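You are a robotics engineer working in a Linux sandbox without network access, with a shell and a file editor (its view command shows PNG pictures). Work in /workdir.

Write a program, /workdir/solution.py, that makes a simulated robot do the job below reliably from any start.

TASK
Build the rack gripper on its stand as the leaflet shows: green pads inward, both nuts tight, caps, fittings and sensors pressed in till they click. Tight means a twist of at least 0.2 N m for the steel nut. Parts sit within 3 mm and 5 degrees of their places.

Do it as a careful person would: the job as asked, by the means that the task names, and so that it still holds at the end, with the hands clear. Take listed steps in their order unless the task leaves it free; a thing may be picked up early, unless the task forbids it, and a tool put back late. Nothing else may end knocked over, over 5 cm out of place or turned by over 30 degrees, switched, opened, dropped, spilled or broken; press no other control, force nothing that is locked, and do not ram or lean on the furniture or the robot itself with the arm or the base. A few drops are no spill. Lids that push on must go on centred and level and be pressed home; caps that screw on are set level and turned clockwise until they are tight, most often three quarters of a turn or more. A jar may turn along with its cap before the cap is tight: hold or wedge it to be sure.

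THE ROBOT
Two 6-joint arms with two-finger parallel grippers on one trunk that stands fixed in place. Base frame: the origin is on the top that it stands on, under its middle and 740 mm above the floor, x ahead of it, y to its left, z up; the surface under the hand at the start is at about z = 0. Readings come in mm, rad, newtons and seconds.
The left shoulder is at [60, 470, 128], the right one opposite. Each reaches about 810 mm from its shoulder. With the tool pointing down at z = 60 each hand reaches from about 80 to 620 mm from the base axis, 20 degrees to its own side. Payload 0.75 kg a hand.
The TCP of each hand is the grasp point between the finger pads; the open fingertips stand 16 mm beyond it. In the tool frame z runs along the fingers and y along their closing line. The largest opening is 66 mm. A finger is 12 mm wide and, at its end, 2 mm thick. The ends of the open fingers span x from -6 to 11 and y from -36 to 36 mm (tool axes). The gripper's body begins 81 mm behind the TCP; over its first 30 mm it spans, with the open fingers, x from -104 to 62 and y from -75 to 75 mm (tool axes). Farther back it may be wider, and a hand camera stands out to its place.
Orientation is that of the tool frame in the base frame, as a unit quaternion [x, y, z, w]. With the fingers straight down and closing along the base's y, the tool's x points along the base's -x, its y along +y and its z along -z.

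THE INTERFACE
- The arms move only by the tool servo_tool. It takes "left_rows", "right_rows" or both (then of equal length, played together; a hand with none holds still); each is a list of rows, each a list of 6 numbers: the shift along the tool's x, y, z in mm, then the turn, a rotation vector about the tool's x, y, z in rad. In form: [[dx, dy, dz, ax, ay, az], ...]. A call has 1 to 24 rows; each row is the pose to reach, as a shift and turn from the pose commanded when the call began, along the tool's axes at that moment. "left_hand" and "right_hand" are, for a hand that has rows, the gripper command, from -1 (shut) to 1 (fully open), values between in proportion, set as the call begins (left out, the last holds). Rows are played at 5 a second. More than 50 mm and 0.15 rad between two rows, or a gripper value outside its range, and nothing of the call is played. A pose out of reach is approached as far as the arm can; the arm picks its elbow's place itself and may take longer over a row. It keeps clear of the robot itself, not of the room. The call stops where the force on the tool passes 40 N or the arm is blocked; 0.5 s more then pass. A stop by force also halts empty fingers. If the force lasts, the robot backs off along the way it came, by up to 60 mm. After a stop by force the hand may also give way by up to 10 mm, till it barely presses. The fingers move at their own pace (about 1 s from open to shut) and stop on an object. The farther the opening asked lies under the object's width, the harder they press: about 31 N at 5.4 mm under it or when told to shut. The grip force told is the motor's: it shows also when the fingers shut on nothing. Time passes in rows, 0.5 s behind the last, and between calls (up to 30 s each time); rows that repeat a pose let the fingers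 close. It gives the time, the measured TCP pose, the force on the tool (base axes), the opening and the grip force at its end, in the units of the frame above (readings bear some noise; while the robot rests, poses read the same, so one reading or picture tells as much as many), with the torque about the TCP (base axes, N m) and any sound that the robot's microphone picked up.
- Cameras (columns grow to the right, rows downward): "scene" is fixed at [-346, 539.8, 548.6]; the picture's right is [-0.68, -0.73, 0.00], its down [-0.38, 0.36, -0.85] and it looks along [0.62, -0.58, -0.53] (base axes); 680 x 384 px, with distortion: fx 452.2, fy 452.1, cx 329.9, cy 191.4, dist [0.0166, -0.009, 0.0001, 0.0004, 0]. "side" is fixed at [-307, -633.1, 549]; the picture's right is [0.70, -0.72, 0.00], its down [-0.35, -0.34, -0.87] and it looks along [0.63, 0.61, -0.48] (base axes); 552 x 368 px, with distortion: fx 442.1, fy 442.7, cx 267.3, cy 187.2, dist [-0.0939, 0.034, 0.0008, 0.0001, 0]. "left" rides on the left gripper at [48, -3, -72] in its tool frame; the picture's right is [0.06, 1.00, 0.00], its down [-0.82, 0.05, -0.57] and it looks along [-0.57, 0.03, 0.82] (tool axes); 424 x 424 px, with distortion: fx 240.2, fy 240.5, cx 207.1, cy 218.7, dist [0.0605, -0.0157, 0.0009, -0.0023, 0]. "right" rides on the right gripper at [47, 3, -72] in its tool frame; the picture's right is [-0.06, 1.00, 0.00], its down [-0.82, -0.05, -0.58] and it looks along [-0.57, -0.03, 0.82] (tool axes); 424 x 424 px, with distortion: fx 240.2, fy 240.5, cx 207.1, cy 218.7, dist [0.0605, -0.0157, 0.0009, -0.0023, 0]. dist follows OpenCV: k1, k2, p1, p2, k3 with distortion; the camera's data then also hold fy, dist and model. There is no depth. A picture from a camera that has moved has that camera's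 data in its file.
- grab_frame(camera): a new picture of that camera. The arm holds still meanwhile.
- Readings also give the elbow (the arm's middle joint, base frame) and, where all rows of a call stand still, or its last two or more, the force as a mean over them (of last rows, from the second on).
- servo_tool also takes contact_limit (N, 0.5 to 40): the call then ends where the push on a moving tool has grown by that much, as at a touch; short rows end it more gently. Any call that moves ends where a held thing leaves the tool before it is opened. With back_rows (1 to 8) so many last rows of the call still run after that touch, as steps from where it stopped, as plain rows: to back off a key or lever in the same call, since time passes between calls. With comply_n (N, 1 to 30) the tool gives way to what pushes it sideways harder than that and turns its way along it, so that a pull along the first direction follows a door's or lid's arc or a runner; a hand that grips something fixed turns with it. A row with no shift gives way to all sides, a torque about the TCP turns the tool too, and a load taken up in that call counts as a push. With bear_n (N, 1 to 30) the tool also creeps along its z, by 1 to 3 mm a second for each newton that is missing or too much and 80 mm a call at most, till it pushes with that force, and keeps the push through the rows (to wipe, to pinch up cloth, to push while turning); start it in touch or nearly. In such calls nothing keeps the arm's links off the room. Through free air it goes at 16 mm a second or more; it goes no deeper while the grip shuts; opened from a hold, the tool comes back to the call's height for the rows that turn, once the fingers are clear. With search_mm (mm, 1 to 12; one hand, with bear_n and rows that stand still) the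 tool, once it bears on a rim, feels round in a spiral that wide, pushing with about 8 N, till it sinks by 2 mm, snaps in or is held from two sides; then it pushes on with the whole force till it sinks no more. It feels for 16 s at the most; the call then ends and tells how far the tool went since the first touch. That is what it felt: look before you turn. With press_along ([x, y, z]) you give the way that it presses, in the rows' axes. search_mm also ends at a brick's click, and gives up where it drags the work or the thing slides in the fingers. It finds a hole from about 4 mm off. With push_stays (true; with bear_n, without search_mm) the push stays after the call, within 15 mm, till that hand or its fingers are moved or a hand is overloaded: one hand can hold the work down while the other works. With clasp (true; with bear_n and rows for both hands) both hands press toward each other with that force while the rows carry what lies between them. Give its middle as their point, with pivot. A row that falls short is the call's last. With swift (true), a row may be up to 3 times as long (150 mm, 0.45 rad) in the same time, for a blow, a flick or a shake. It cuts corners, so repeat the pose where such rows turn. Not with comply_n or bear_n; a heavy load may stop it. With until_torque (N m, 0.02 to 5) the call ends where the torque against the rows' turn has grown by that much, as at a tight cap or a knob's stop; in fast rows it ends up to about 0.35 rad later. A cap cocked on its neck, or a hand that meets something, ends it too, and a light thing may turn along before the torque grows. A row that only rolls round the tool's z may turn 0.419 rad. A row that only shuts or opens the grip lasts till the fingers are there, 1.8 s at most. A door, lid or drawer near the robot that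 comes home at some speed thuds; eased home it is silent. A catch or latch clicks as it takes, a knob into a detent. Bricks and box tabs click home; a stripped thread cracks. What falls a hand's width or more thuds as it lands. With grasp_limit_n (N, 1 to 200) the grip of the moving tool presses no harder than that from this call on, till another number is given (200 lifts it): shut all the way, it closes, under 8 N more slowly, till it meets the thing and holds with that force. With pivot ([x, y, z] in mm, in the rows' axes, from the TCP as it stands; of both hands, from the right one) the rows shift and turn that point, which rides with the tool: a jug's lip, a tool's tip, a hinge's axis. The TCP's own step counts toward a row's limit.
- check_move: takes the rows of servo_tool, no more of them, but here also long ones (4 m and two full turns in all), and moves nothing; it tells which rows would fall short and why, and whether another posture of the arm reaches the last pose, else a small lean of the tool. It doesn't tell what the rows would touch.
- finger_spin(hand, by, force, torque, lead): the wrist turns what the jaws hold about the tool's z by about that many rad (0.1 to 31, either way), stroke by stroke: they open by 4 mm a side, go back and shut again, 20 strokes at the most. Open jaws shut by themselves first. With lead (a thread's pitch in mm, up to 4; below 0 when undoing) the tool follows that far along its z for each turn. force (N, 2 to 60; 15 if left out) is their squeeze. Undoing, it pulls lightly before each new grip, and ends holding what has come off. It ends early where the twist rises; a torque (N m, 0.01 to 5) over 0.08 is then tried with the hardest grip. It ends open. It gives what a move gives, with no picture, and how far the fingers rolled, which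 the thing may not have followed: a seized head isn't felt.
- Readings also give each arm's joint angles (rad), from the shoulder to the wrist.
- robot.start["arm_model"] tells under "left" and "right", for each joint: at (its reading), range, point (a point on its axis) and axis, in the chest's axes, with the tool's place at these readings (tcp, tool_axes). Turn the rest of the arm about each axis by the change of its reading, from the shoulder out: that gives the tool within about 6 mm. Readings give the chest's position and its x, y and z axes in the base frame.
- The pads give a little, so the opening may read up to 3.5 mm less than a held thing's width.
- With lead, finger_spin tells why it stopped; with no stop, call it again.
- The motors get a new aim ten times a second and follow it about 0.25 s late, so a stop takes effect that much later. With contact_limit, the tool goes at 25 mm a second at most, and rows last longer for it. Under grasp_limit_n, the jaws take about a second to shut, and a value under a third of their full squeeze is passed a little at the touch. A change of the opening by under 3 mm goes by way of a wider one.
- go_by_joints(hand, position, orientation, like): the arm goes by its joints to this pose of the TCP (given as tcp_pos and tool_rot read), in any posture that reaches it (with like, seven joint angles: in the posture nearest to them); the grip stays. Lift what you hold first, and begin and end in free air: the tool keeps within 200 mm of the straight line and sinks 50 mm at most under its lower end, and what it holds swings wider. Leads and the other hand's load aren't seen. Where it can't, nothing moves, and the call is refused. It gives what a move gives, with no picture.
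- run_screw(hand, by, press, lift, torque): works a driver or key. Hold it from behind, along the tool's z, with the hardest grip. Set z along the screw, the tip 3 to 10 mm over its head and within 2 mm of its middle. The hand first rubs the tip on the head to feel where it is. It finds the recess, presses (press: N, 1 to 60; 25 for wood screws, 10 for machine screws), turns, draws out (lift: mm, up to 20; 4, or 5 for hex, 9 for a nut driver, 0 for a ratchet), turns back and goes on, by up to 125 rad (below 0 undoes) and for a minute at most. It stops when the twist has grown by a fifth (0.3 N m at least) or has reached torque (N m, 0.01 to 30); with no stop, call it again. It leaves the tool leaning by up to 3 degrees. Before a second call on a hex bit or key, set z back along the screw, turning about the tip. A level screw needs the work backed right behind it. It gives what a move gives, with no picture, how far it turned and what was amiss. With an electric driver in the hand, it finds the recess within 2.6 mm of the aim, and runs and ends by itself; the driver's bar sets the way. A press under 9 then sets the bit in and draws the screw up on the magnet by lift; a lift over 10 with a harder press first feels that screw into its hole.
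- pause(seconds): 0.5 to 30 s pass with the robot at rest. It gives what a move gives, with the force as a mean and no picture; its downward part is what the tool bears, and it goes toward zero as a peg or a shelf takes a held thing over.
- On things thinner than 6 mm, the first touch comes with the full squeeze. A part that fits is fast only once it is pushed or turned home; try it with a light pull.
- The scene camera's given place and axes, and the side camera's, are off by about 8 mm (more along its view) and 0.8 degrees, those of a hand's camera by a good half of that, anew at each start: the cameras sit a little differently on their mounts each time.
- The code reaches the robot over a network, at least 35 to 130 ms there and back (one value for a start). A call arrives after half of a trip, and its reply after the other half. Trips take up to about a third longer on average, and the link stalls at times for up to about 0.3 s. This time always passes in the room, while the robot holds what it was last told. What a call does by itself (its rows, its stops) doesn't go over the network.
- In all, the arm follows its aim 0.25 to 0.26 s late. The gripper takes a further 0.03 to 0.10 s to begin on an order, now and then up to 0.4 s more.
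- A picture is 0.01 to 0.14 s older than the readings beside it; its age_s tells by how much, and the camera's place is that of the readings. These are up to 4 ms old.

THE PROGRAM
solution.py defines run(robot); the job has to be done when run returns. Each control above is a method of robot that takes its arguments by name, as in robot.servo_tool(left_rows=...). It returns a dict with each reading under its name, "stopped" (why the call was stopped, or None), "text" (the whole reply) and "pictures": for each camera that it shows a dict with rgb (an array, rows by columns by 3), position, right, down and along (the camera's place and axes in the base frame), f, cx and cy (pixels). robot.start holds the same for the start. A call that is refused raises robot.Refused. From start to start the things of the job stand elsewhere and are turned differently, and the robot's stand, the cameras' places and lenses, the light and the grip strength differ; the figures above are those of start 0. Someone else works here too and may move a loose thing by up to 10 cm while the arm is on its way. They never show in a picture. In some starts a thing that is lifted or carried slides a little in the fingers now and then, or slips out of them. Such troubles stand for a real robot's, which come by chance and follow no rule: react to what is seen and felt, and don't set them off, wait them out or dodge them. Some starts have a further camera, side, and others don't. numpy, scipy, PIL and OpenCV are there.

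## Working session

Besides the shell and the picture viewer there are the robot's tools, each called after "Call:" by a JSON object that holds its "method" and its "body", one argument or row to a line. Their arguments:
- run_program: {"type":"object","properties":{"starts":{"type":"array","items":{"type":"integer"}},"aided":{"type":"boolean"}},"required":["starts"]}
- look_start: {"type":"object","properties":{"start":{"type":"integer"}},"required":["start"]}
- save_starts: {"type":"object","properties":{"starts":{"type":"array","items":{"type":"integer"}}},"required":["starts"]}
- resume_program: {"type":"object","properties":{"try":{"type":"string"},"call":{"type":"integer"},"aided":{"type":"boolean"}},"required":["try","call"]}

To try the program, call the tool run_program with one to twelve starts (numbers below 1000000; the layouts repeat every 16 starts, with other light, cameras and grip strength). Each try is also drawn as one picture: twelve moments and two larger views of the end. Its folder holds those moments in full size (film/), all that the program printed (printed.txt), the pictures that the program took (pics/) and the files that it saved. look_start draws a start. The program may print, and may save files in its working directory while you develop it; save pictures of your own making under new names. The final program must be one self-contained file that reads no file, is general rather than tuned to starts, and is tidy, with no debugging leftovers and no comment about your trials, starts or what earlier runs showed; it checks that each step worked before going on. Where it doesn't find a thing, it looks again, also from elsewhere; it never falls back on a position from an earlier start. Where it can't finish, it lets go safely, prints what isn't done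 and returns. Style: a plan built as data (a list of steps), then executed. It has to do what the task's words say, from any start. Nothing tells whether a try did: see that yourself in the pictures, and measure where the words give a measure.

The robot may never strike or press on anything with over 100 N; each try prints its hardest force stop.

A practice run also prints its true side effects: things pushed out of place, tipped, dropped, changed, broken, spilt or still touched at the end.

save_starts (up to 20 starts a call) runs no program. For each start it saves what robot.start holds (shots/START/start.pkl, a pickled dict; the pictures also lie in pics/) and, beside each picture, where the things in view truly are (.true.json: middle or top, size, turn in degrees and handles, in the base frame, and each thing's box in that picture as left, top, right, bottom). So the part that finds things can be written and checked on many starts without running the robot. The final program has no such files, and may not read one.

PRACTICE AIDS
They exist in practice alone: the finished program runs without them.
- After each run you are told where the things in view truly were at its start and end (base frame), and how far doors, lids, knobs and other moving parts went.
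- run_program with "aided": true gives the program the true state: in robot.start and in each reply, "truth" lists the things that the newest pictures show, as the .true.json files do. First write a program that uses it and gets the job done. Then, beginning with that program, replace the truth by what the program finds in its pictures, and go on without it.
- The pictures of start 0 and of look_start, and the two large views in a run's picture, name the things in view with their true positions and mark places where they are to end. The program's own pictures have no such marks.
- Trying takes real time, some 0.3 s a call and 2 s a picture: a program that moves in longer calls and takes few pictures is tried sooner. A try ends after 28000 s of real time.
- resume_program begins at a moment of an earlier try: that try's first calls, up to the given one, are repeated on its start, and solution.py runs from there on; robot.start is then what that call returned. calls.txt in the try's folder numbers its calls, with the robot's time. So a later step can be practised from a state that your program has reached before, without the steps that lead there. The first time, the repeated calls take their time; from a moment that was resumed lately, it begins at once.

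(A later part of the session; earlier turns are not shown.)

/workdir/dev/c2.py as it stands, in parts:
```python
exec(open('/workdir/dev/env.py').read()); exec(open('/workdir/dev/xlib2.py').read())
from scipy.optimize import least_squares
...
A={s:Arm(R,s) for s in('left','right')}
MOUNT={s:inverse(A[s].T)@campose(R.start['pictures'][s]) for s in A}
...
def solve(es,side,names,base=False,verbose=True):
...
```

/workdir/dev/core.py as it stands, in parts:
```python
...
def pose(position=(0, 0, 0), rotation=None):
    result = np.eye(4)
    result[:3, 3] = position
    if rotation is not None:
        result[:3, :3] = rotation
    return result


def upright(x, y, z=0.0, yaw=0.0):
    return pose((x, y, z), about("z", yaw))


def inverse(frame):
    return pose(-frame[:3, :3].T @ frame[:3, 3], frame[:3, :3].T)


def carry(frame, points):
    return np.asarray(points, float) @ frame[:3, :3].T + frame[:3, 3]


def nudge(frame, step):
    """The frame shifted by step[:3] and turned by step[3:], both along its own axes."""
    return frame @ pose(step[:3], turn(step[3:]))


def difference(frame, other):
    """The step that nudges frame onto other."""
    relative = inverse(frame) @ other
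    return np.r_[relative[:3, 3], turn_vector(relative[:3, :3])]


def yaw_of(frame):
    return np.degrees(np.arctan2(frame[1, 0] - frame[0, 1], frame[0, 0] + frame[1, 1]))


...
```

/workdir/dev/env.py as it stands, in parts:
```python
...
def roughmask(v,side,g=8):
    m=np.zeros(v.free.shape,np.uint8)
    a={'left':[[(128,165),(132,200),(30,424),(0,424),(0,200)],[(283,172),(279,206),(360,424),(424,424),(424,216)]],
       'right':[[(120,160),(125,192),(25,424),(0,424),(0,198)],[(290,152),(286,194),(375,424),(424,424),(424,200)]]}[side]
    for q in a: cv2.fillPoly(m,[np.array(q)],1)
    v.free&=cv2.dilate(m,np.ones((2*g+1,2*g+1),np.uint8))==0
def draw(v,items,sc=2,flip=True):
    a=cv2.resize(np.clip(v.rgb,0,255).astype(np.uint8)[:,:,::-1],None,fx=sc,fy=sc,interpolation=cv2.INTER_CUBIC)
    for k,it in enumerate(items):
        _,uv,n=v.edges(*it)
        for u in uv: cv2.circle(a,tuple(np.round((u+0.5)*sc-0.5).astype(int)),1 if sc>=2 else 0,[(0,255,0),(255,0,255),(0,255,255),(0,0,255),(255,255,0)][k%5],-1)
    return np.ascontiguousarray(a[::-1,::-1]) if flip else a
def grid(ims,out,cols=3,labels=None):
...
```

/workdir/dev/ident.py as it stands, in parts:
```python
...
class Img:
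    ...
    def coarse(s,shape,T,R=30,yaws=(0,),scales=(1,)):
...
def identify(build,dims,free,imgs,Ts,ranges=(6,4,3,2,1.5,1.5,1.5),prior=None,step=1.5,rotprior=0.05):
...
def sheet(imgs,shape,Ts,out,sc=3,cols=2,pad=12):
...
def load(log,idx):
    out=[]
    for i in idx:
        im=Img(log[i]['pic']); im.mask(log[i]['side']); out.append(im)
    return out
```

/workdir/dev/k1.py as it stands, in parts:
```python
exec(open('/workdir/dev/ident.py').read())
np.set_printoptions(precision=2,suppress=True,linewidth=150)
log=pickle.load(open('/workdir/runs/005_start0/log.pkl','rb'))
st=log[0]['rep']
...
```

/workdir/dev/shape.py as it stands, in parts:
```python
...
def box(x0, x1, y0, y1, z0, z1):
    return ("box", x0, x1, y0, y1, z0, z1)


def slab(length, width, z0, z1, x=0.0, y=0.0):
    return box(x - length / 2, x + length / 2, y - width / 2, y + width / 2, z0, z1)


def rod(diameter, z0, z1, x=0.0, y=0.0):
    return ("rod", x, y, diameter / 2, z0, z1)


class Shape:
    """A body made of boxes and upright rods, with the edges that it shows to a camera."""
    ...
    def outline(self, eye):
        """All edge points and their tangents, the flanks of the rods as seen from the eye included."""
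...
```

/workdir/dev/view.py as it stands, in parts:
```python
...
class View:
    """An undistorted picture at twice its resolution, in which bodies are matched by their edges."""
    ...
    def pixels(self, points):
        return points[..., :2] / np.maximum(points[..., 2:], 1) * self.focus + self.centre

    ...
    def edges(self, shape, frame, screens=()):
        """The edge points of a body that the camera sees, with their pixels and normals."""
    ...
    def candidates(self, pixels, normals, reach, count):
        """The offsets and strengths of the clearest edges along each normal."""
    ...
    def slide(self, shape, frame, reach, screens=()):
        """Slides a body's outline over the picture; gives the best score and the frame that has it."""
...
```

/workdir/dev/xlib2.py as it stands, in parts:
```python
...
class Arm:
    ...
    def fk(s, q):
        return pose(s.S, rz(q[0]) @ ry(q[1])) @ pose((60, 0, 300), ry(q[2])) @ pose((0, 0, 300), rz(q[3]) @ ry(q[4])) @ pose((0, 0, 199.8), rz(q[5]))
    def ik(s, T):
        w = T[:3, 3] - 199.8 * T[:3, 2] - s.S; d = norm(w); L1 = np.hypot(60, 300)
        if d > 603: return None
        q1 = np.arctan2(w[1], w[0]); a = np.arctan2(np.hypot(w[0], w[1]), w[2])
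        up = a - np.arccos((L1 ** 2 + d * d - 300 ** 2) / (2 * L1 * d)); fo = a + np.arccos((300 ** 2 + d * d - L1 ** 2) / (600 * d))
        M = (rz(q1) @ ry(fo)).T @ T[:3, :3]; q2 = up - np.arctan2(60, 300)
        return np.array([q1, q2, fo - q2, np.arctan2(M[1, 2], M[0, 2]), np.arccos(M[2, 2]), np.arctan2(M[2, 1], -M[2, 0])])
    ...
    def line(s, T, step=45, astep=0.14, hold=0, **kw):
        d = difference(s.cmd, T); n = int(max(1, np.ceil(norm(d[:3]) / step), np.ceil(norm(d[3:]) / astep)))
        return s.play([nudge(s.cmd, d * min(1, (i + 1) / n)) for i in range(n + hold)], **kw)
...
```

View /workdir/v/a.png

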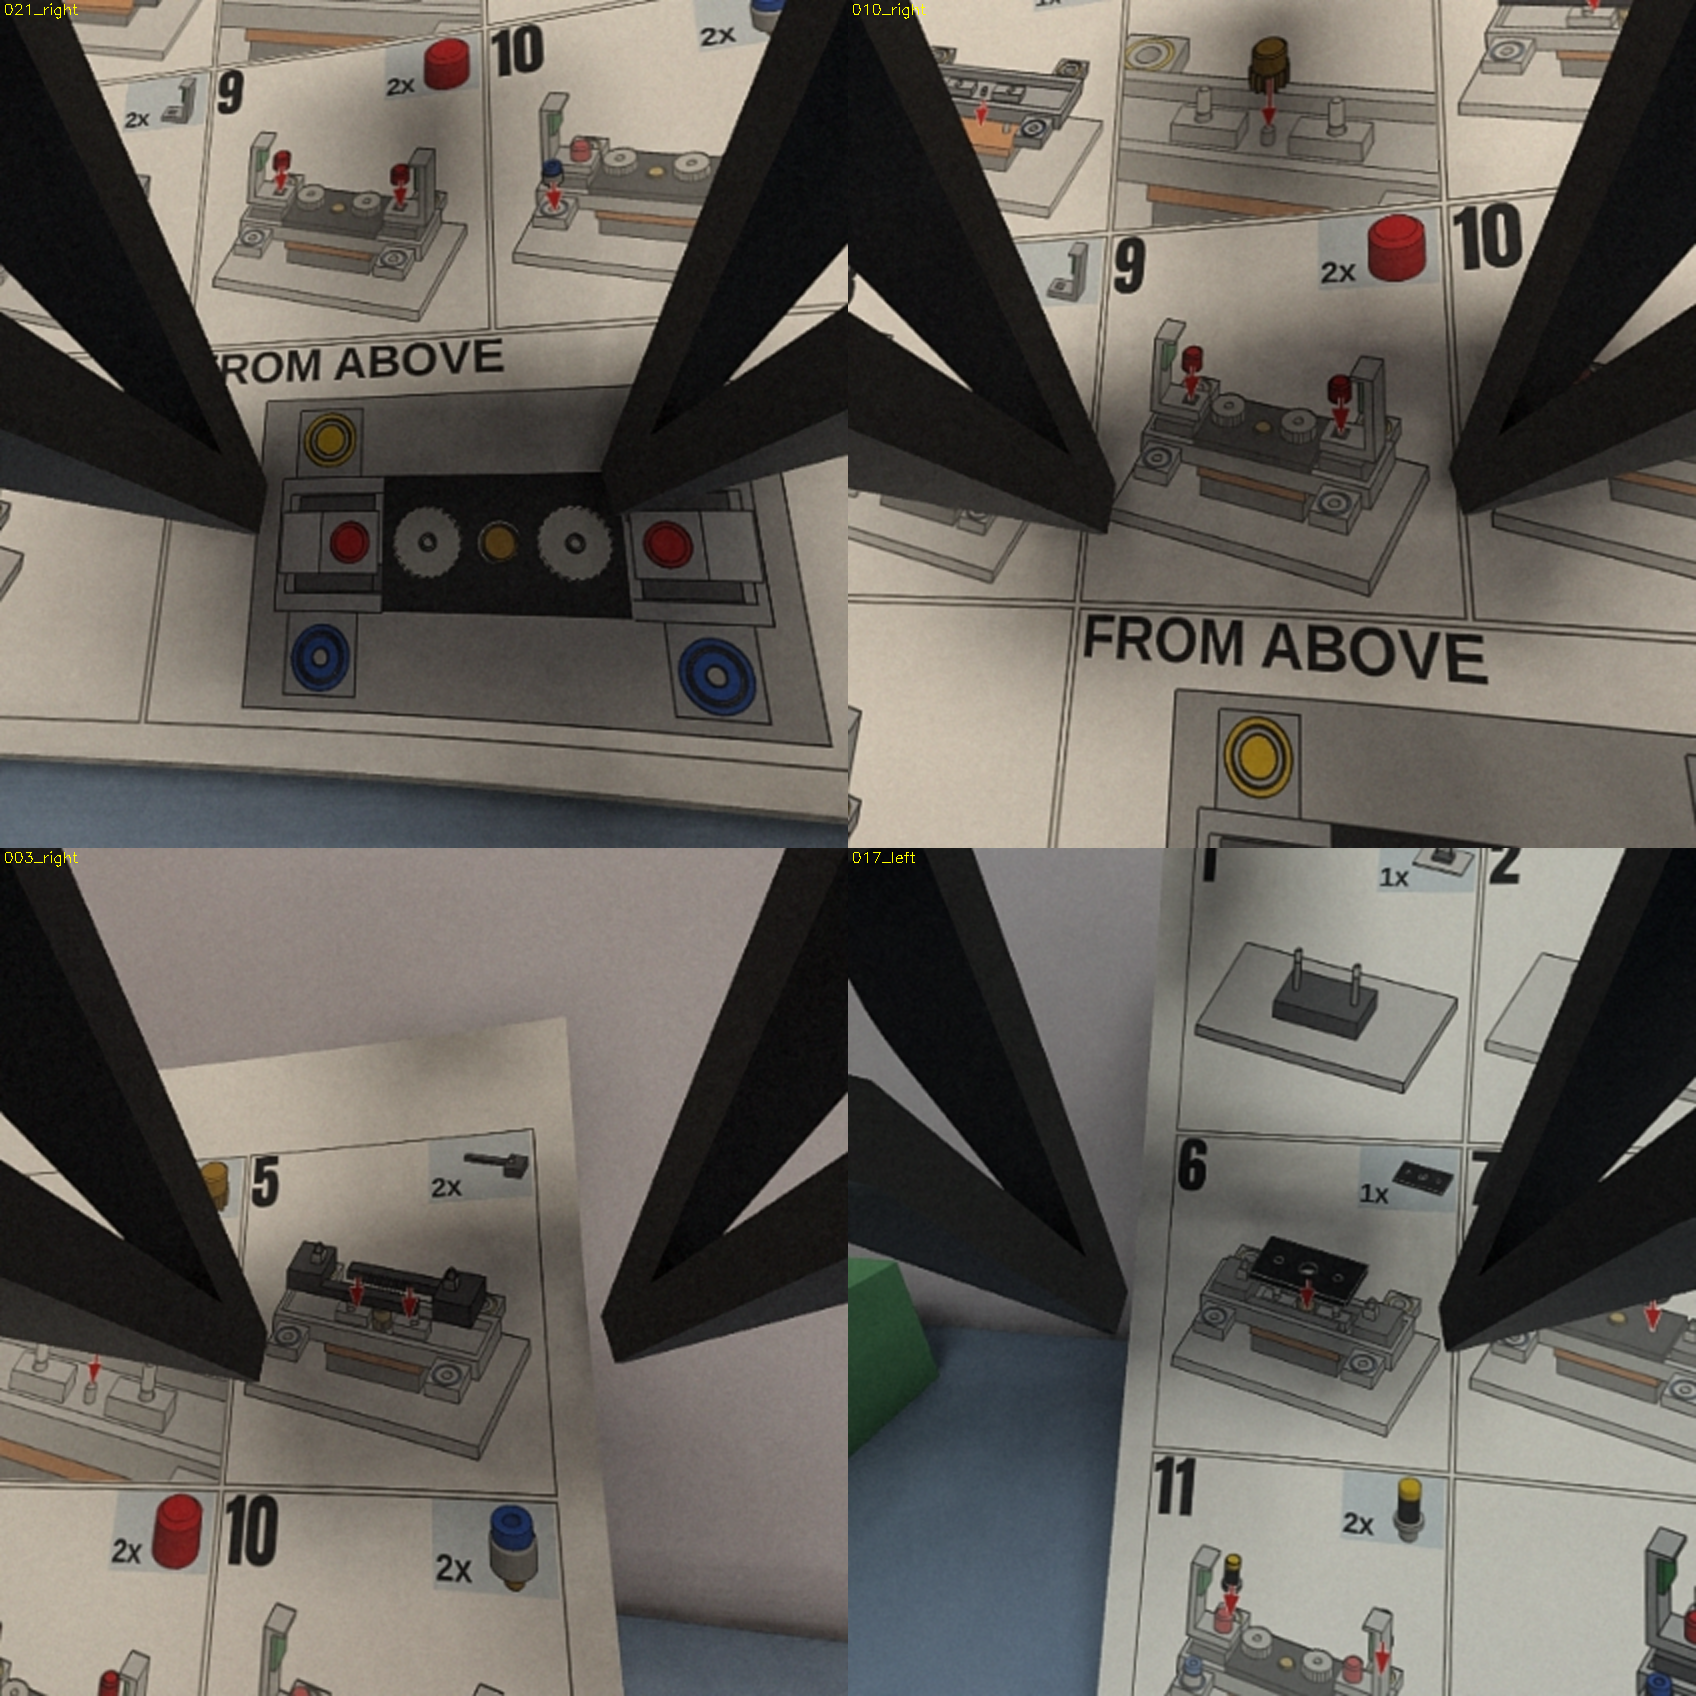

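```bash
cd /workdir; cat > dev/l1.py <<'E'
import cv2,json,numpy as np
a=cv2.imread('runs/004_start0/pics/021_right.png'); p=json.load(open('runs/004_start0/pics/021_right.json'))
K=np.array([[p['f'],0,p['cx']],[0,p['fy'],p['cy']],[0,0,1.]]); D=np.array(p['dist'])
# points in the 2x flipped montage
pts=np.array([[330,440],[320,657],[716,676],[498,541],[242,707],[831,745],[266,401]],float)
tgt=np.array([[-70,42],[-70,-42],[70,-42],[0,0],[-100,-60],[100,-60],[-100,60]],float)
raw=423-((pts+0.5)/2-0.5)
und=cv2.undistortPoints(raw.reshape(-1,1,2),K,D).reshape(-1,2)
H,_=cv2.findHomography(tgt,und); print(cv2.perspectiveTransform(und[None],np.linalg.inv(H))[0].round(1))
S=8; xs,ys=np.meshgrid(np.arange(-105*S,105*S)/S,np.arange(65*S,-65*S,-1)/S)
n=cv2.perspectiveTransform(np.c_[xs.ravel(),ys.ravel()][None],H)[0]
uv=cv2.projectPoints(np.c_[n,np.ones(len(n))],np.zeros(3),np.zeros(3),K,D)[0].reshape(xs.shape+(2,)).astype(np.float32)
b=cv2.remap(a,uv[...,0],uv[...,1],cv2.INTER_CUBIC); b=np.clip(b*2.0,0,255).astype(np.uint8)
for x in range(-100,101,10):
    cv2.line(b,((x+105)*S,0),((x+105)*S,20),(0,255,0),1); cv2.putText(b,str(x),((x+105)*S-12,34),0,.45,(0,255,0),1)
cv2.imwrite('v/a.png',b)
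E
python3 dev/l1.py
```

```text
[[ -69.8   41.7]
 [ -69.9  -42.1]
 [  70.   -42.3]
 [  -0.2    0.3]
 [-100.1  -59.9]
 [ 100.   -59.8]
 [-100.1   60.2]]
```

View /workdir/v/a.png

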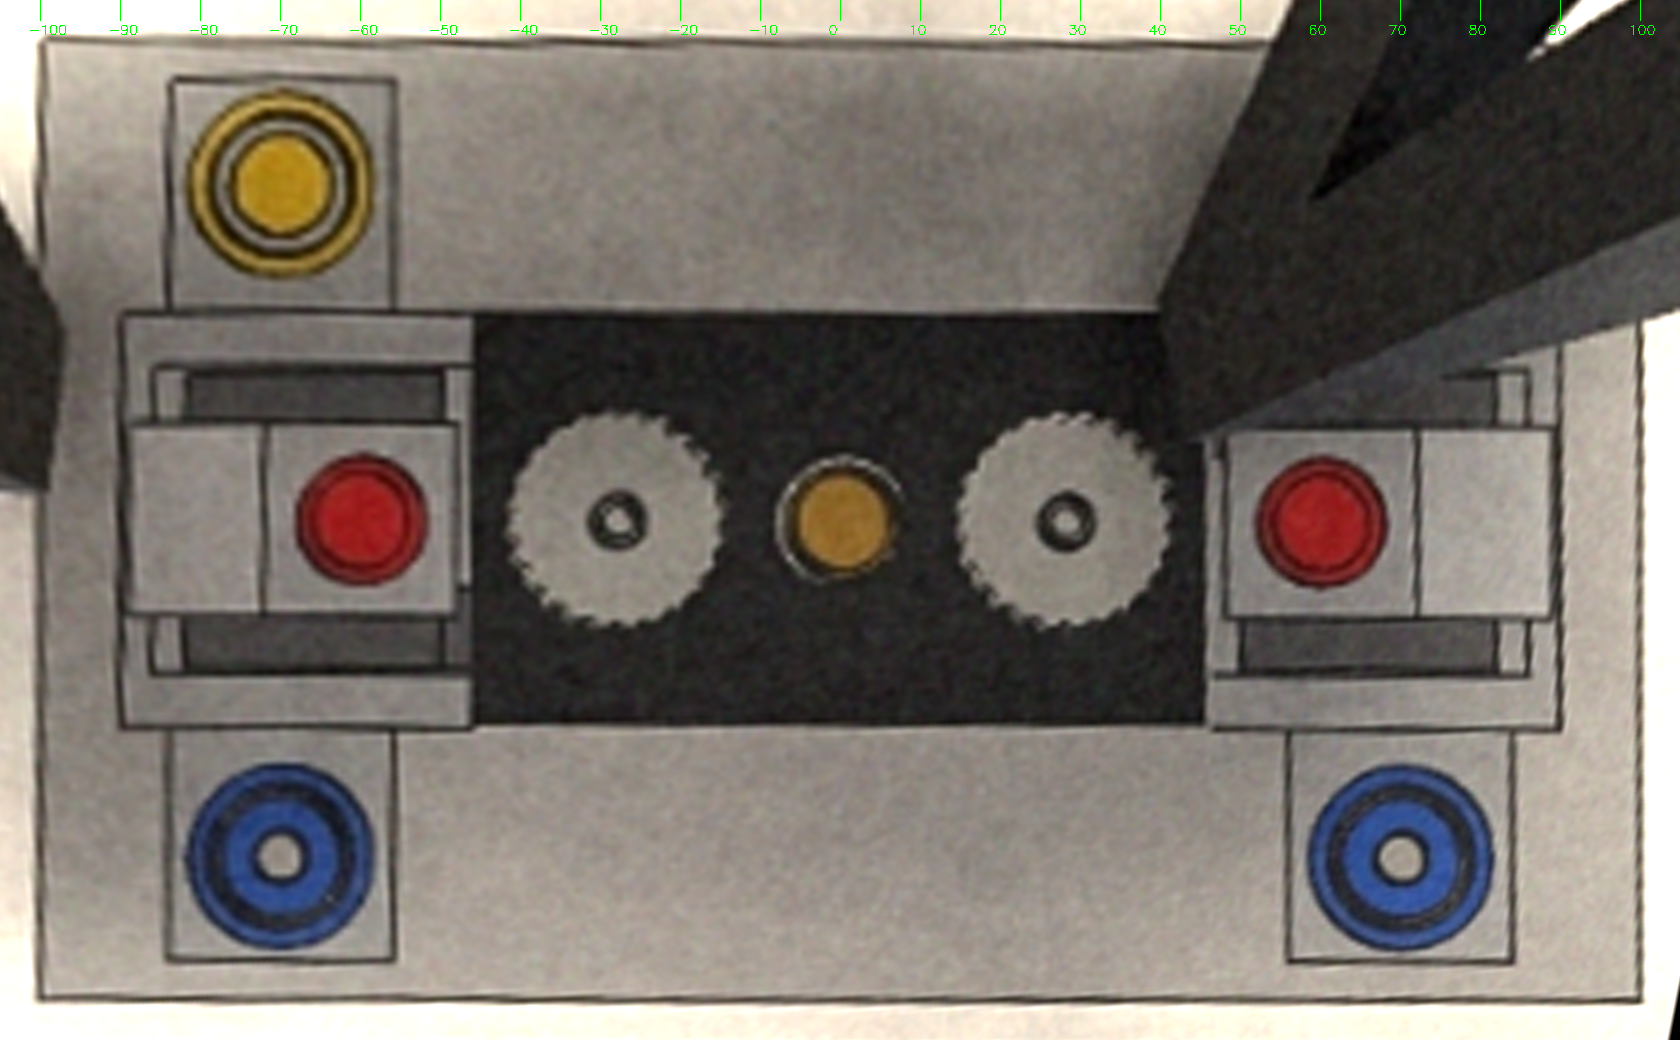

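```bash
cd /workdir; cat > dev/i4.py <<'E'
exec(open('/workdir/dev/ident.py').read())
log=pickle.load(open('/workdir/runs/005_start0/log.pkl','rb'))
def rep(imgs,Ts):
    for im,T in zip(imgs,Ts): W=im.T@T; print('   ',W[:3,3].round(1),yaw_of(W).round(1),W[:3,2].round(3))
def jaw(d):
    s=[box(d['b0'],58.5,-d['W'],d['W'],0,d['H']),box(-58.5,d['b0'],d['ri'],d['W'],0,d['rh']),slab(d['pw'],d['pw'],d['H'],d['ph'],d['px'],d['py']),rod(d['pd'],d['ph'],d['top'],d['px'],d['py'])]
    s+=[box(d['t0']+k*np.pi-d['tw']/2,d['t0']+k*np.pi+d['tw']/2,d['ri']-d['td'],d['ri'],0,d['th']) for k in range(13)]
    return s,[]
dims=dict(b0=26.5,W=18.5,H=21.5,ri=8,rh=10,pw=10,ph=31,px=36.5,py=0,pd=6,top=41,t0=-45,tw=1.4,td=2,th=9)
imgs=load(log,[32,33,34,35,36,37]); sh=Shape(*jaw(dims))
Ts=[im.coarse(sh,inverse(im.T)@upright(527,-286,0,154),yaws=(-6,-4,-2,0,2,4,6),scales=(.92,.96,1,1.04,1.08))[0] for im in imgs]
dims,Ts=identify(jaw,dims,['H','ri','rh','pw','ph','pd','top'],imgs,Ts,step=2.5,ranges=(6,4,3,2,1.5),rotprior=0.02); rep(imgs,Ts)
sheet(imgs,Shape(*jaw(dims),step=2.5),Ts,'/workdir/v/a.png',3,3)
E
python3 dev/i4.py
```

```text
med res 0.327 {'H': 20.89, 'ri': 8.39, 'rh': 9.17, 'pw': 10.37, 'ph': 29.35, 'pd': 6.34, 'top': 37.64}
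    [ 524.8 -285.2   -2.2] 157.8 [ 0.029 -0.01   1.   ]
    [ 5.270e+02 -2.939e+02  3.000e-01] 156.3 [-0.019  0.084  0.996]
    [ 520.2 -293.4   -2.9] 157.9 [-0.003  0.062  0.998]
    [ 523.9 -290.8   -2.3] 156.8 [0.038 0.051 0.998]
    [ 524.9 -287.1   -8.5] 154.9 [0.044 0.043 0.998]
    [ 526.8 -286.5   -7.3] 154.7 [0.019 0.042 0.999]
```

View /workdir/v/a.png

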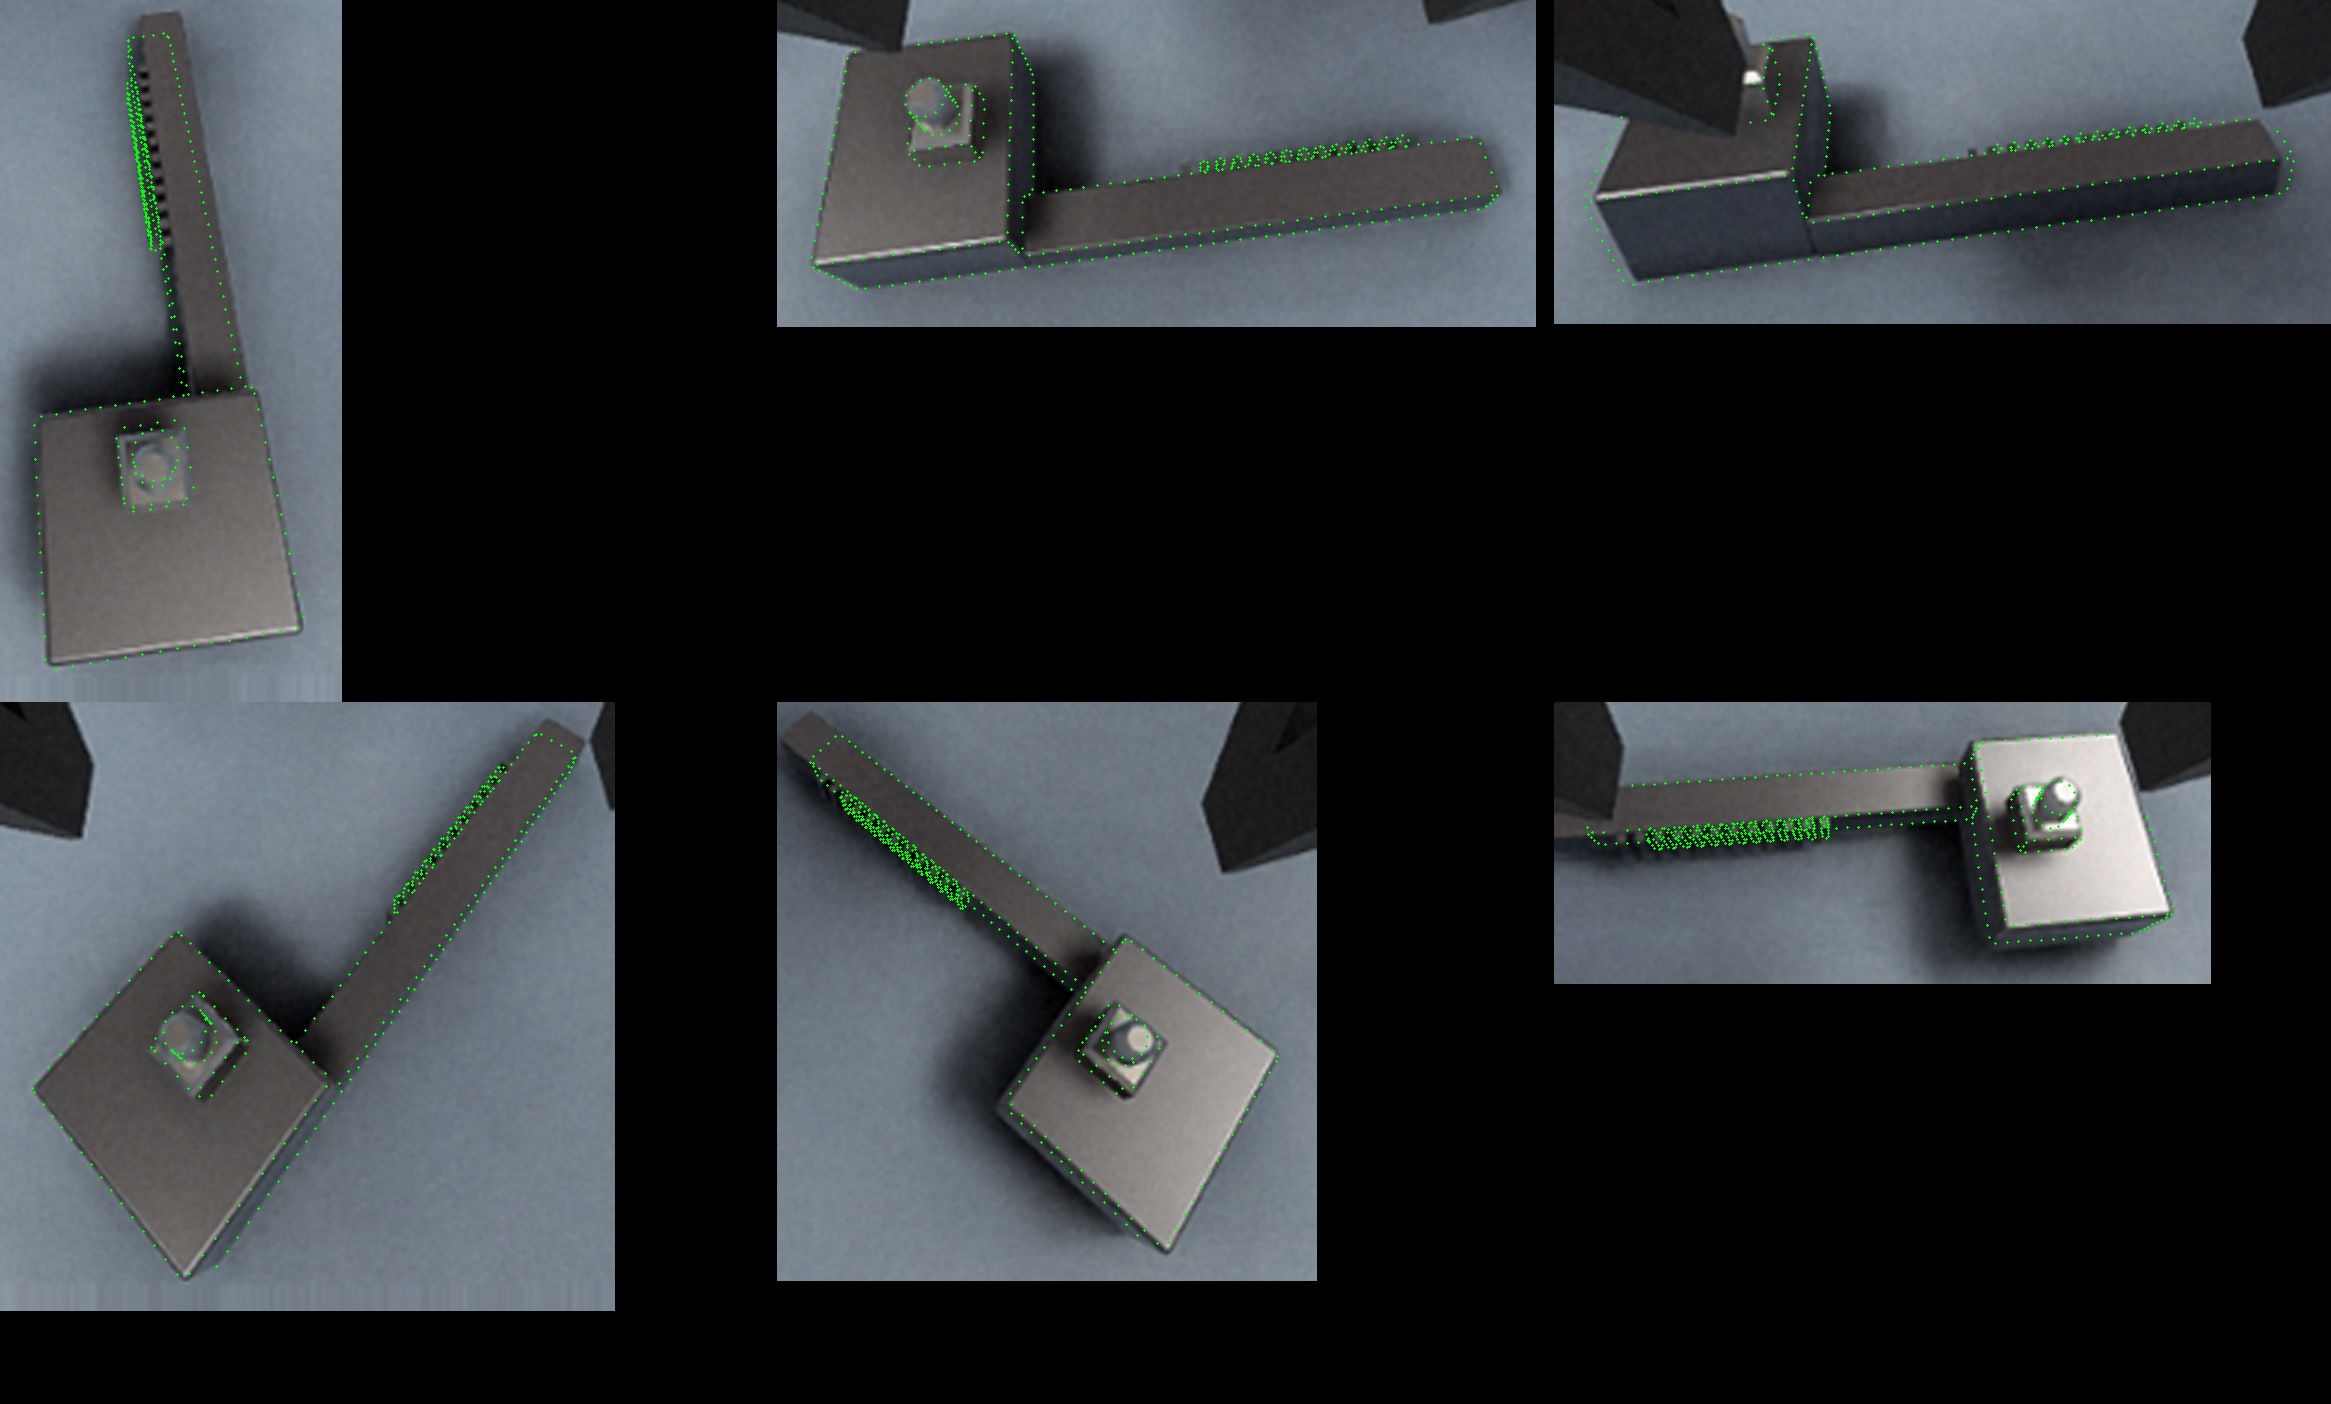

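```bash
cd /workdir; cat > dev/cal0.py <<'E'
__name__='x'
exec(open('/workdir/dev/c2.py').read())
D=pickle.load(open('/workdir/v/cal0.pkl','rb')); CAL={}
for side in A:
    es=[e for e in D if e['side']==side and e['tag']=='cal']
    x,r=solve(es,side,['off'],True); CAL[side]=x
W0=upright(*((CAL['left'][6:8]*0)+[316,37]),0,90)
def truecam(e):
    side=e['side']; x=CAL[side]; a=A[side]
    T=pose(e['rep'][side+'_tcp_pos'],Rotation.from_quat(e['rep'][side+'_tool_rot']).as_matrix())
    C=a.fk(a.ik(T)+x[12:])@nudge(MOUNT[side],x[:6])
    return upright(321,41,0,90)@inverse(nudge(W0,x[6:12]))@C
log=pickle.load(open('/workdir/runs/005_start0/log.pkl','rb'))
out=[dict(tag=e['tag'],side=e['side'],pic=e['pic'],C=truecam(e)) for e in log]
pickle.dump(out,open('/workdir/v/close0.pkl','wb'))
E
python3 dev/cal0.py
cat > dev/id2.py <<'E'
exec(open('/workdir/dev/env.py').read())
from scipy.optimize import least_squares
def fit(build,dims,free,es,W,reaches=(6,4,3,2,1.5,1.5),step=1.5,camsd=(0.8,0.15),zfree=True,mask=True,coarse=True):
    vs=[]
    for e in es:
        v=View(e['pic']); 
        if mask: roughmask(v,e['side'],2)
        vs.append(v)
    dims=dict(dims); d0=dict(dims); Cs=[e['C'].copy() for e in es]; C0=[c.copy() for c in Cs]
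    if coarse:
        sh=Shape(*build(dims),step=step); best=None
        for y in (-3,0,3):
            r=[v.slide(sh,inverse(C)@W@upright(0,0,0,y),25) for v,C in zip(vs,Cs)]
            if best is None or sum(a[0] for a in r)>best[0]: best=(sum(a[0] for a in r),y,r)
        P=[]
        for (s,f),C in zip(best[2],Cs):
            mid=np.array([0,0,sh.high[2]*.7]); d=carry(C@f,mid)-C[:3,3]; P.append(C[:3,3]+d*(mid[2]-C[2,3])/d[2])
        p=np.median(P,axis=0); W=upright(p[0],p[1],0,yaw_of(W)+best[1])
    for r in reaches:
        base=Shape(*build(dims),step=step); obs=[]
        for v,C in zip(vs,Cs):
            T=inverse(C)@W; allp,_=base.outline(inverse(T)[:3,3]); p,uv,n=v.edges(base,T)
            idx=[np.argmin(np.abs(allp-q).sum(1)) for q in p]
            o,s=v.candidates(uv,n,r,3); k=np.argmax(s*np.exp(-.5*(o/(.6*r))**2),1); i=np.arange(len(k))
            obs.append((idx,uv+o[i,k][:,None]*n,n,s[i,k]))
        nf=len(free)
        def res(x):
            d=dict(dims); d.update({k:dims[k]+x[j] for j,k in enumerate(free)}); sh=Shape(*build(d),step=step,like=base); out=[]
            W1=W@upright(*x[nf:nf+4])
            for j,(v,C,(i,q,n,w)) in enumerate(zip(vs,Cs,obs)):
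                C1=nudge(C,x[nf+4+6*j:][:6]); T=inverse(C1)@W1; P,_=sh.outline(inverse(T)[:3,3]); out.append(((v.pixels(carry(T,P[i]))-q)*n).sum(1)*w)
                out.append(difference(C0[j],C1)/np.r_[[camsd[0]]*3,[np.radians(camsd[1])]*3]*.5)
            out.append([0.1*(d[k]-d0[k]) for k in free]); out.append([W1[2,3]*(.3 if zfree else 30),x[nf+3]*.01])
            return np.concatenate(out)
        sol=least_squares(res,np.zeros(nf+4+6*len(Cs)),loss='cauchy',f_scale=0.15*r+0.1,max_nfev=6,x_scale='jac')
        for j,k in enumerate(free): dims[k]+=sol.x[j]
        W=W@upright(*sol.x[nf:nf+4]); Cs=[nudge(C,sol.x[nf+4+6*j:][:6]) for j,C in enumerate(Cs)]
    print('res',np.median(np.abs(sol.fun[sol.fun!=0])).round(3),W[:3,3],yaw_of(W).round(1),{k:round(float(dims[k]),2) for k in free})
    sh=Shape(*build(dims),step=step*1.5); ims=[]
    for v,C in zip(vs,Cs):
        T=inverse(C)@W; _,uv,_=v.edges(sh,T); ext=(uv.max(0)-uv.min(0)).max()+24; sc=int(np.clip(600//ext,2,6))
        a=draw(v,[(sh,T)],sc,False); lo=np.maximum(uv.min(0)-12,0).astype(int)*sc; hi=(uv.max(0)+12).astype(int)*sc
        ims.append(np.ascontiguousarray(a[lo[1]:hi[1],lo[0]:hi[0]][::-1,::-1]))
    return dims,W,ims
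LOGC=pickle.load(open('/workdir/v/close0.pkl','rb'))
E
cat > dev/i5.py <<'E'
exec(open('/workdir/dev/id2.py').read())
def jaw(d):
    s=[box(d['b0'],58.5,-d['W'],d['W'],0,d['H']),box(-58.5,d['b0'],d['ri'],d['W'],0,d['rh']),slab(d['pw'],d['pw'],d['H'],d['ph'],d['px'],d['py']),rod(d['pd'],d['ph'],d['top'],d['px'],d['py'])]
    return s,[]
dims=dict(b0=26.5,W=18.5,H=21.5,ri=8,rh=10,pw=10,ph=31,px=36.5,py=0,pd=6,top=41)
d,W,ims=fit(jaw,dims,['H','ri','rh','pw','ph','pd','top','b0','px'],LOGC[32:38],upright(527,-286,0,154),step=2)
grid(ims,'v/a.png',3)
E
python3 dev/i5.py
```

```text
left ['off'] True chi 0.87 sd [0.57 0.45 0.5 ] [0.14 0.1  0.08]
    mount [ 0.42 -2.   -2.91] [0.13 0.6  0.2 ] stand [3.15 3.14 2.91] [-0.12 -0.02  0.08] 
    q [ 0.07 -0.44  0.54  0.03  0.09 -2.57]
right ['off'] True chi 1.06 sd [0.97 0.55 0.61] [0.17 0.15 0.08]
    mount [0.82 2.78 4.81] [-0.01 -0.48 -0.33] stand [ 8.02  5.95 -3.7 ] [0.6  0.5  0.31] 
    q [-0.91  0.43  0.19  4.04  0.13 -0.15]Traceback (most recent call last):
  File "/workdir/dev/cal0.py", line 14, in <module>
    out=[dict(tag=e['tag'],side=e['side'],pic=e['pic'],C=truecam(e)) for e in log]
                                ~^^^^^^^^
KeyError: 'side'
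Traceback (most recent call last):
  File "/workdir/dev/i5.py", line 1, in <module>
    exec(open('/workdir/dev/id2.py').read())
    ~~~~^^^^^^^^^^^^^^^^^^^^^^^^^^^^^^^^^^^^
  File "<string>", line 45, in <module>
FileNotFoundError: [Errno 2] No such file or directory: '/workdir/v/close0.pkl'
```

View /workdir/v/a.png

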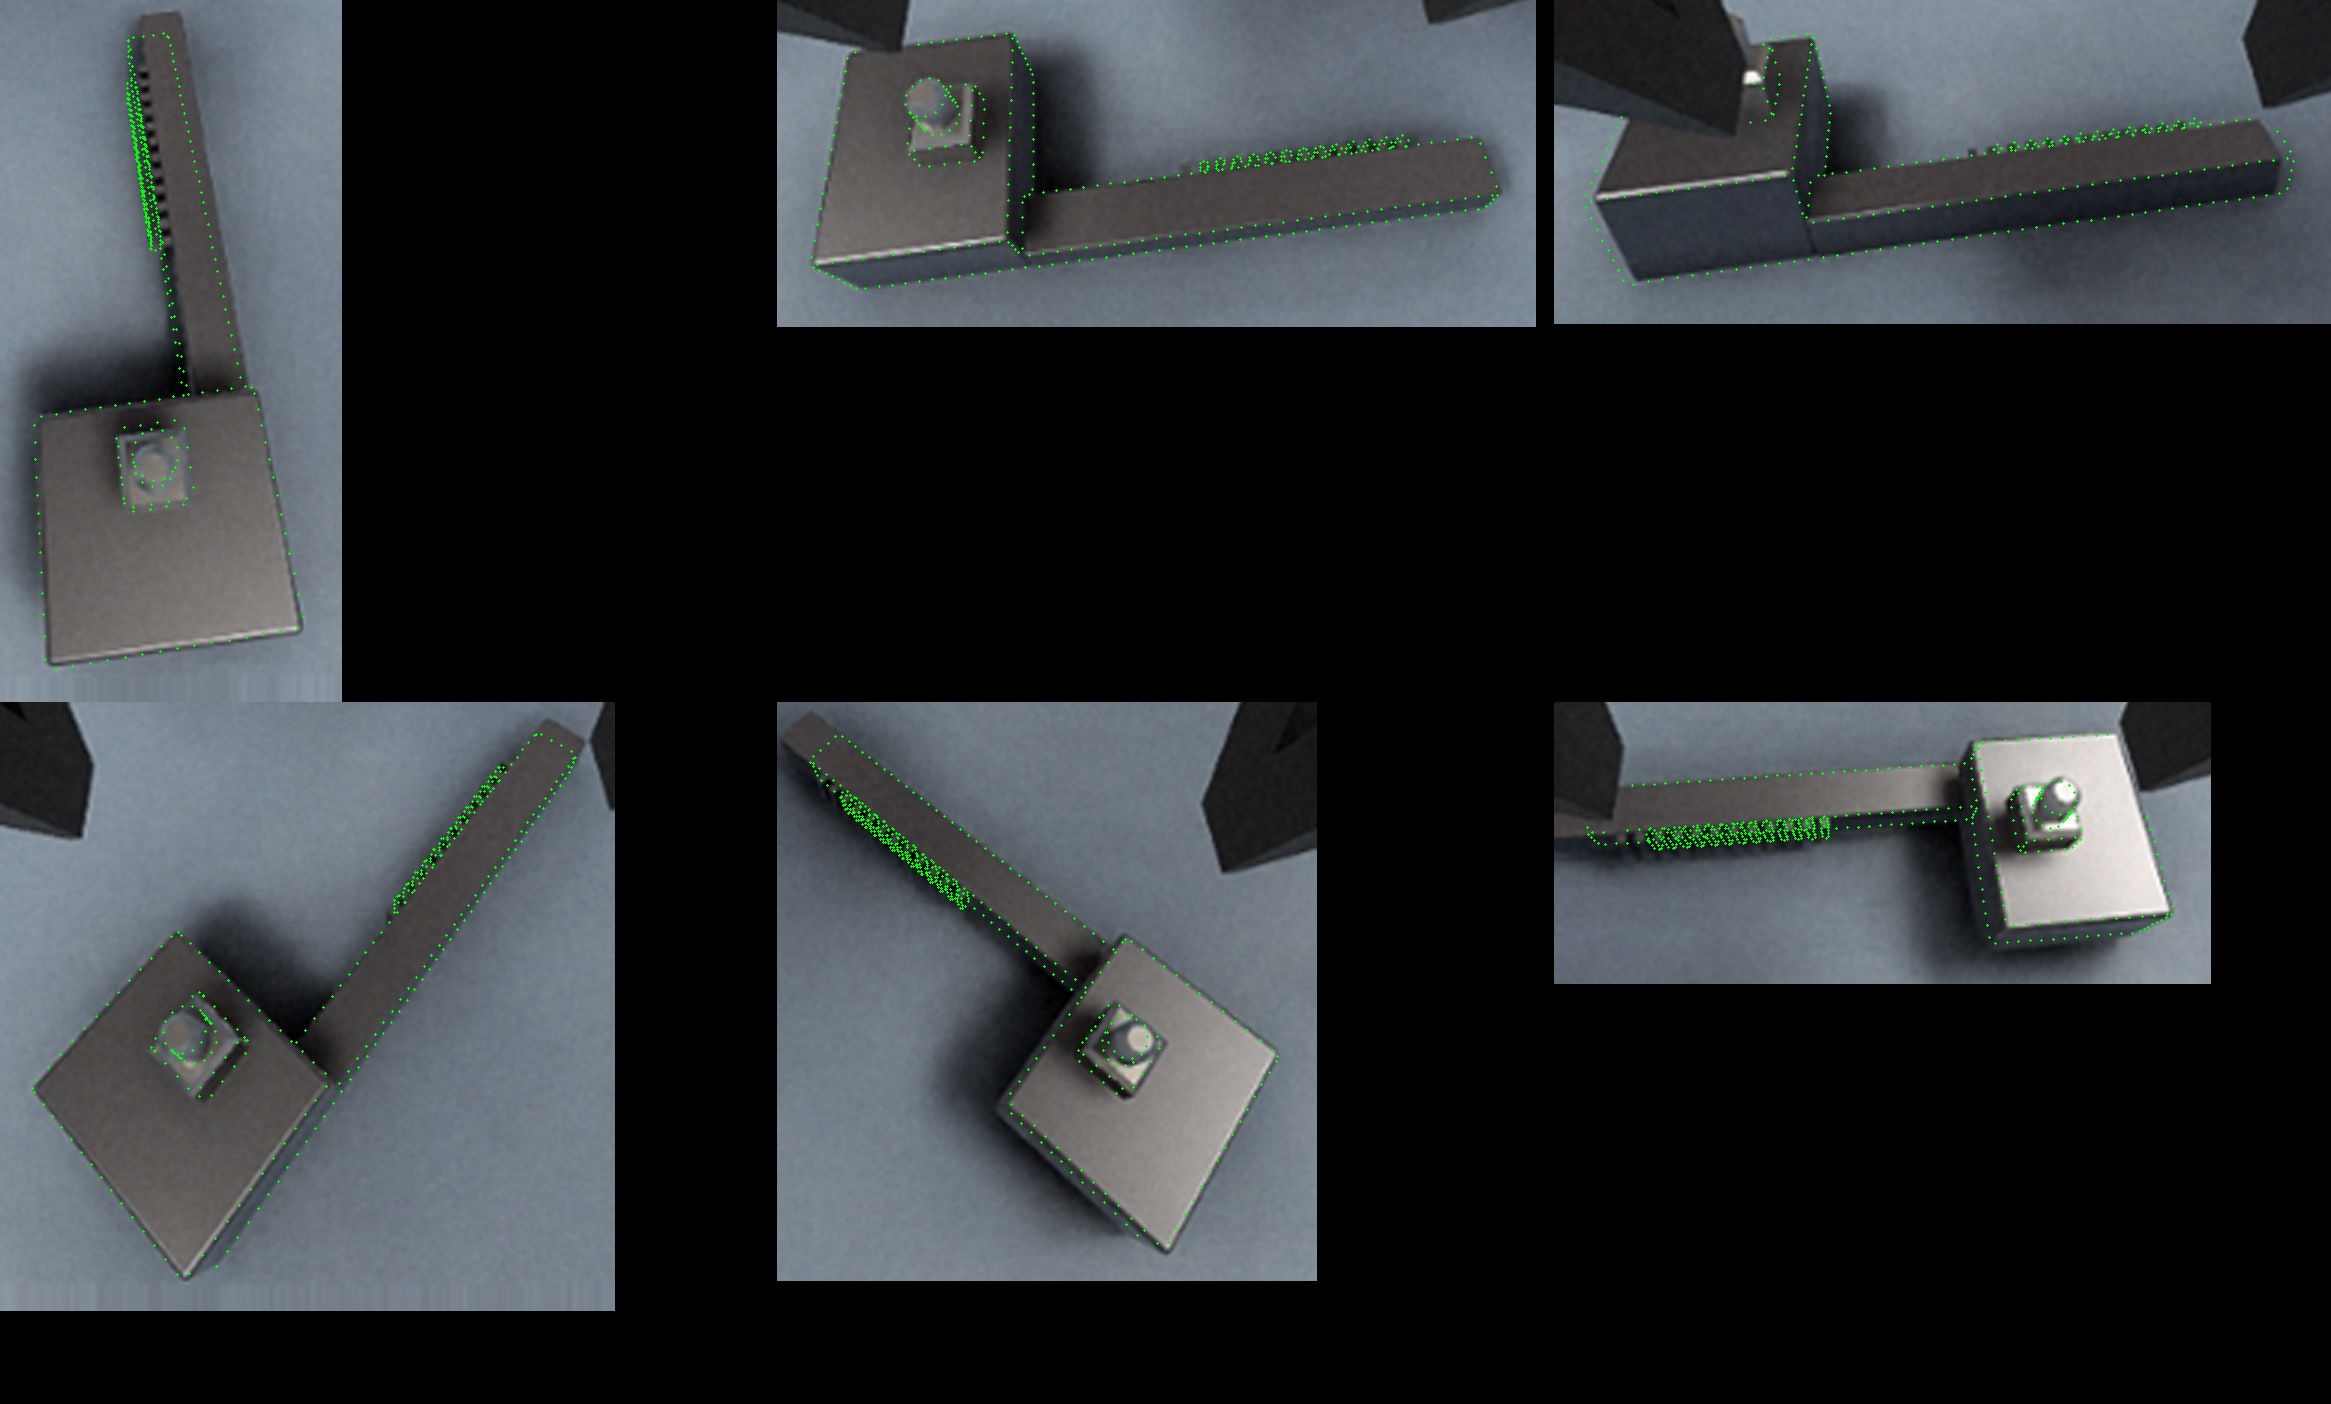

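```bash
cd /workdir; python3 -c "
import pickle
l=pickle.load(open('runs/005_start0/log.pkl','rb'))
print(l[0].keys(), l[1].keys(), len(l), [e.get('side') for e in l], [e['tag'] for e in l])"; sed -n 1,46p dev/xlib.py | grep -n LOG
```

```text
dict_keys(['tag', 'rep']) dict_keys(['tag', 'side', 'pic', 'rep', 'cp', 'cR']) 44 [None, 'left', 'left', 'left', 'left', 'left', 'left', 'left', 'left', 'left', 'left', 'left', 'left', 'left', 'left', 'left', 'left', 'left', 'left', 'left', 'right', 'right', 'right', 'right', 'right', 'right', 'right', 'right', 'right', 'right', 'right', 'right', 'right', 'right', 'right', 'right', 'right', 'right', 'right', 'right', 'right', 'right', 'right', 'right'] ['start', 'stand', 'stand', 'stand', 'stand', 'stand', 'plate', 'plate', 'cover', 'cover', 'pinion', 'pinion', 'housing', 'housing', 'housing', 'housing', 'housing', 'housing', 'fitting', 'fitting', 'nut', 'nut', 'finger', 'finger', 'finger', 'finger', 'finger', 'finger', 'finger', 'sensor', 'sensor', 'cap', 'jaw', 'jaw', 'jaw', 'jaw', 'jaw', 'jaw', 'jaw2', 'jaw2', 'jaw2', 'jaw2', 'jaw2', 'jaw2']
32:LOG = []
36:    LOG.append(dict(tag=tag, side=arm.side, pic=g['pictures'][arm.side], rep=rep, cp=arm.cp.copy(), cR=arm.cR.copy()))
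39:    pickle.dump(LOG, open(name, 'wb'))
```

```bash
cd /workdir; sed -i "s/out=\[dict(tag=e\['tag'\],side=e\['side'\],pic=e\['pic'\],C=truecam(e)) for e in log\]/out=[None]+[dict(tag=e['tag'],side=e['side'],pic=e['pic'],C=truecam(e)) for e in log[1:]]/" dev/cal0.py; python3 dev/cal0.py >/dev/null; python3 dev/i5.py && python3 -c "
import cv2
a=cv2.imread('/workdir/v/a.png'); cv2.imwrite('/workdir/v/a.png',cv2.resize(a,None,fx=.8,fy=.8,interpolation=cv2.INTER_AREA))"
```

```text
res 0.124 [ 532.63 -285.78   -2.94] 154.4 {'H': 21.58, 'ri': 8.57, 'rh': 9.51, 'pw': 10.34, 'ph': 30.06, 'pd': 6.24, 'top': 38.09, 'b0': 26.83, 'px': 36.97}
```

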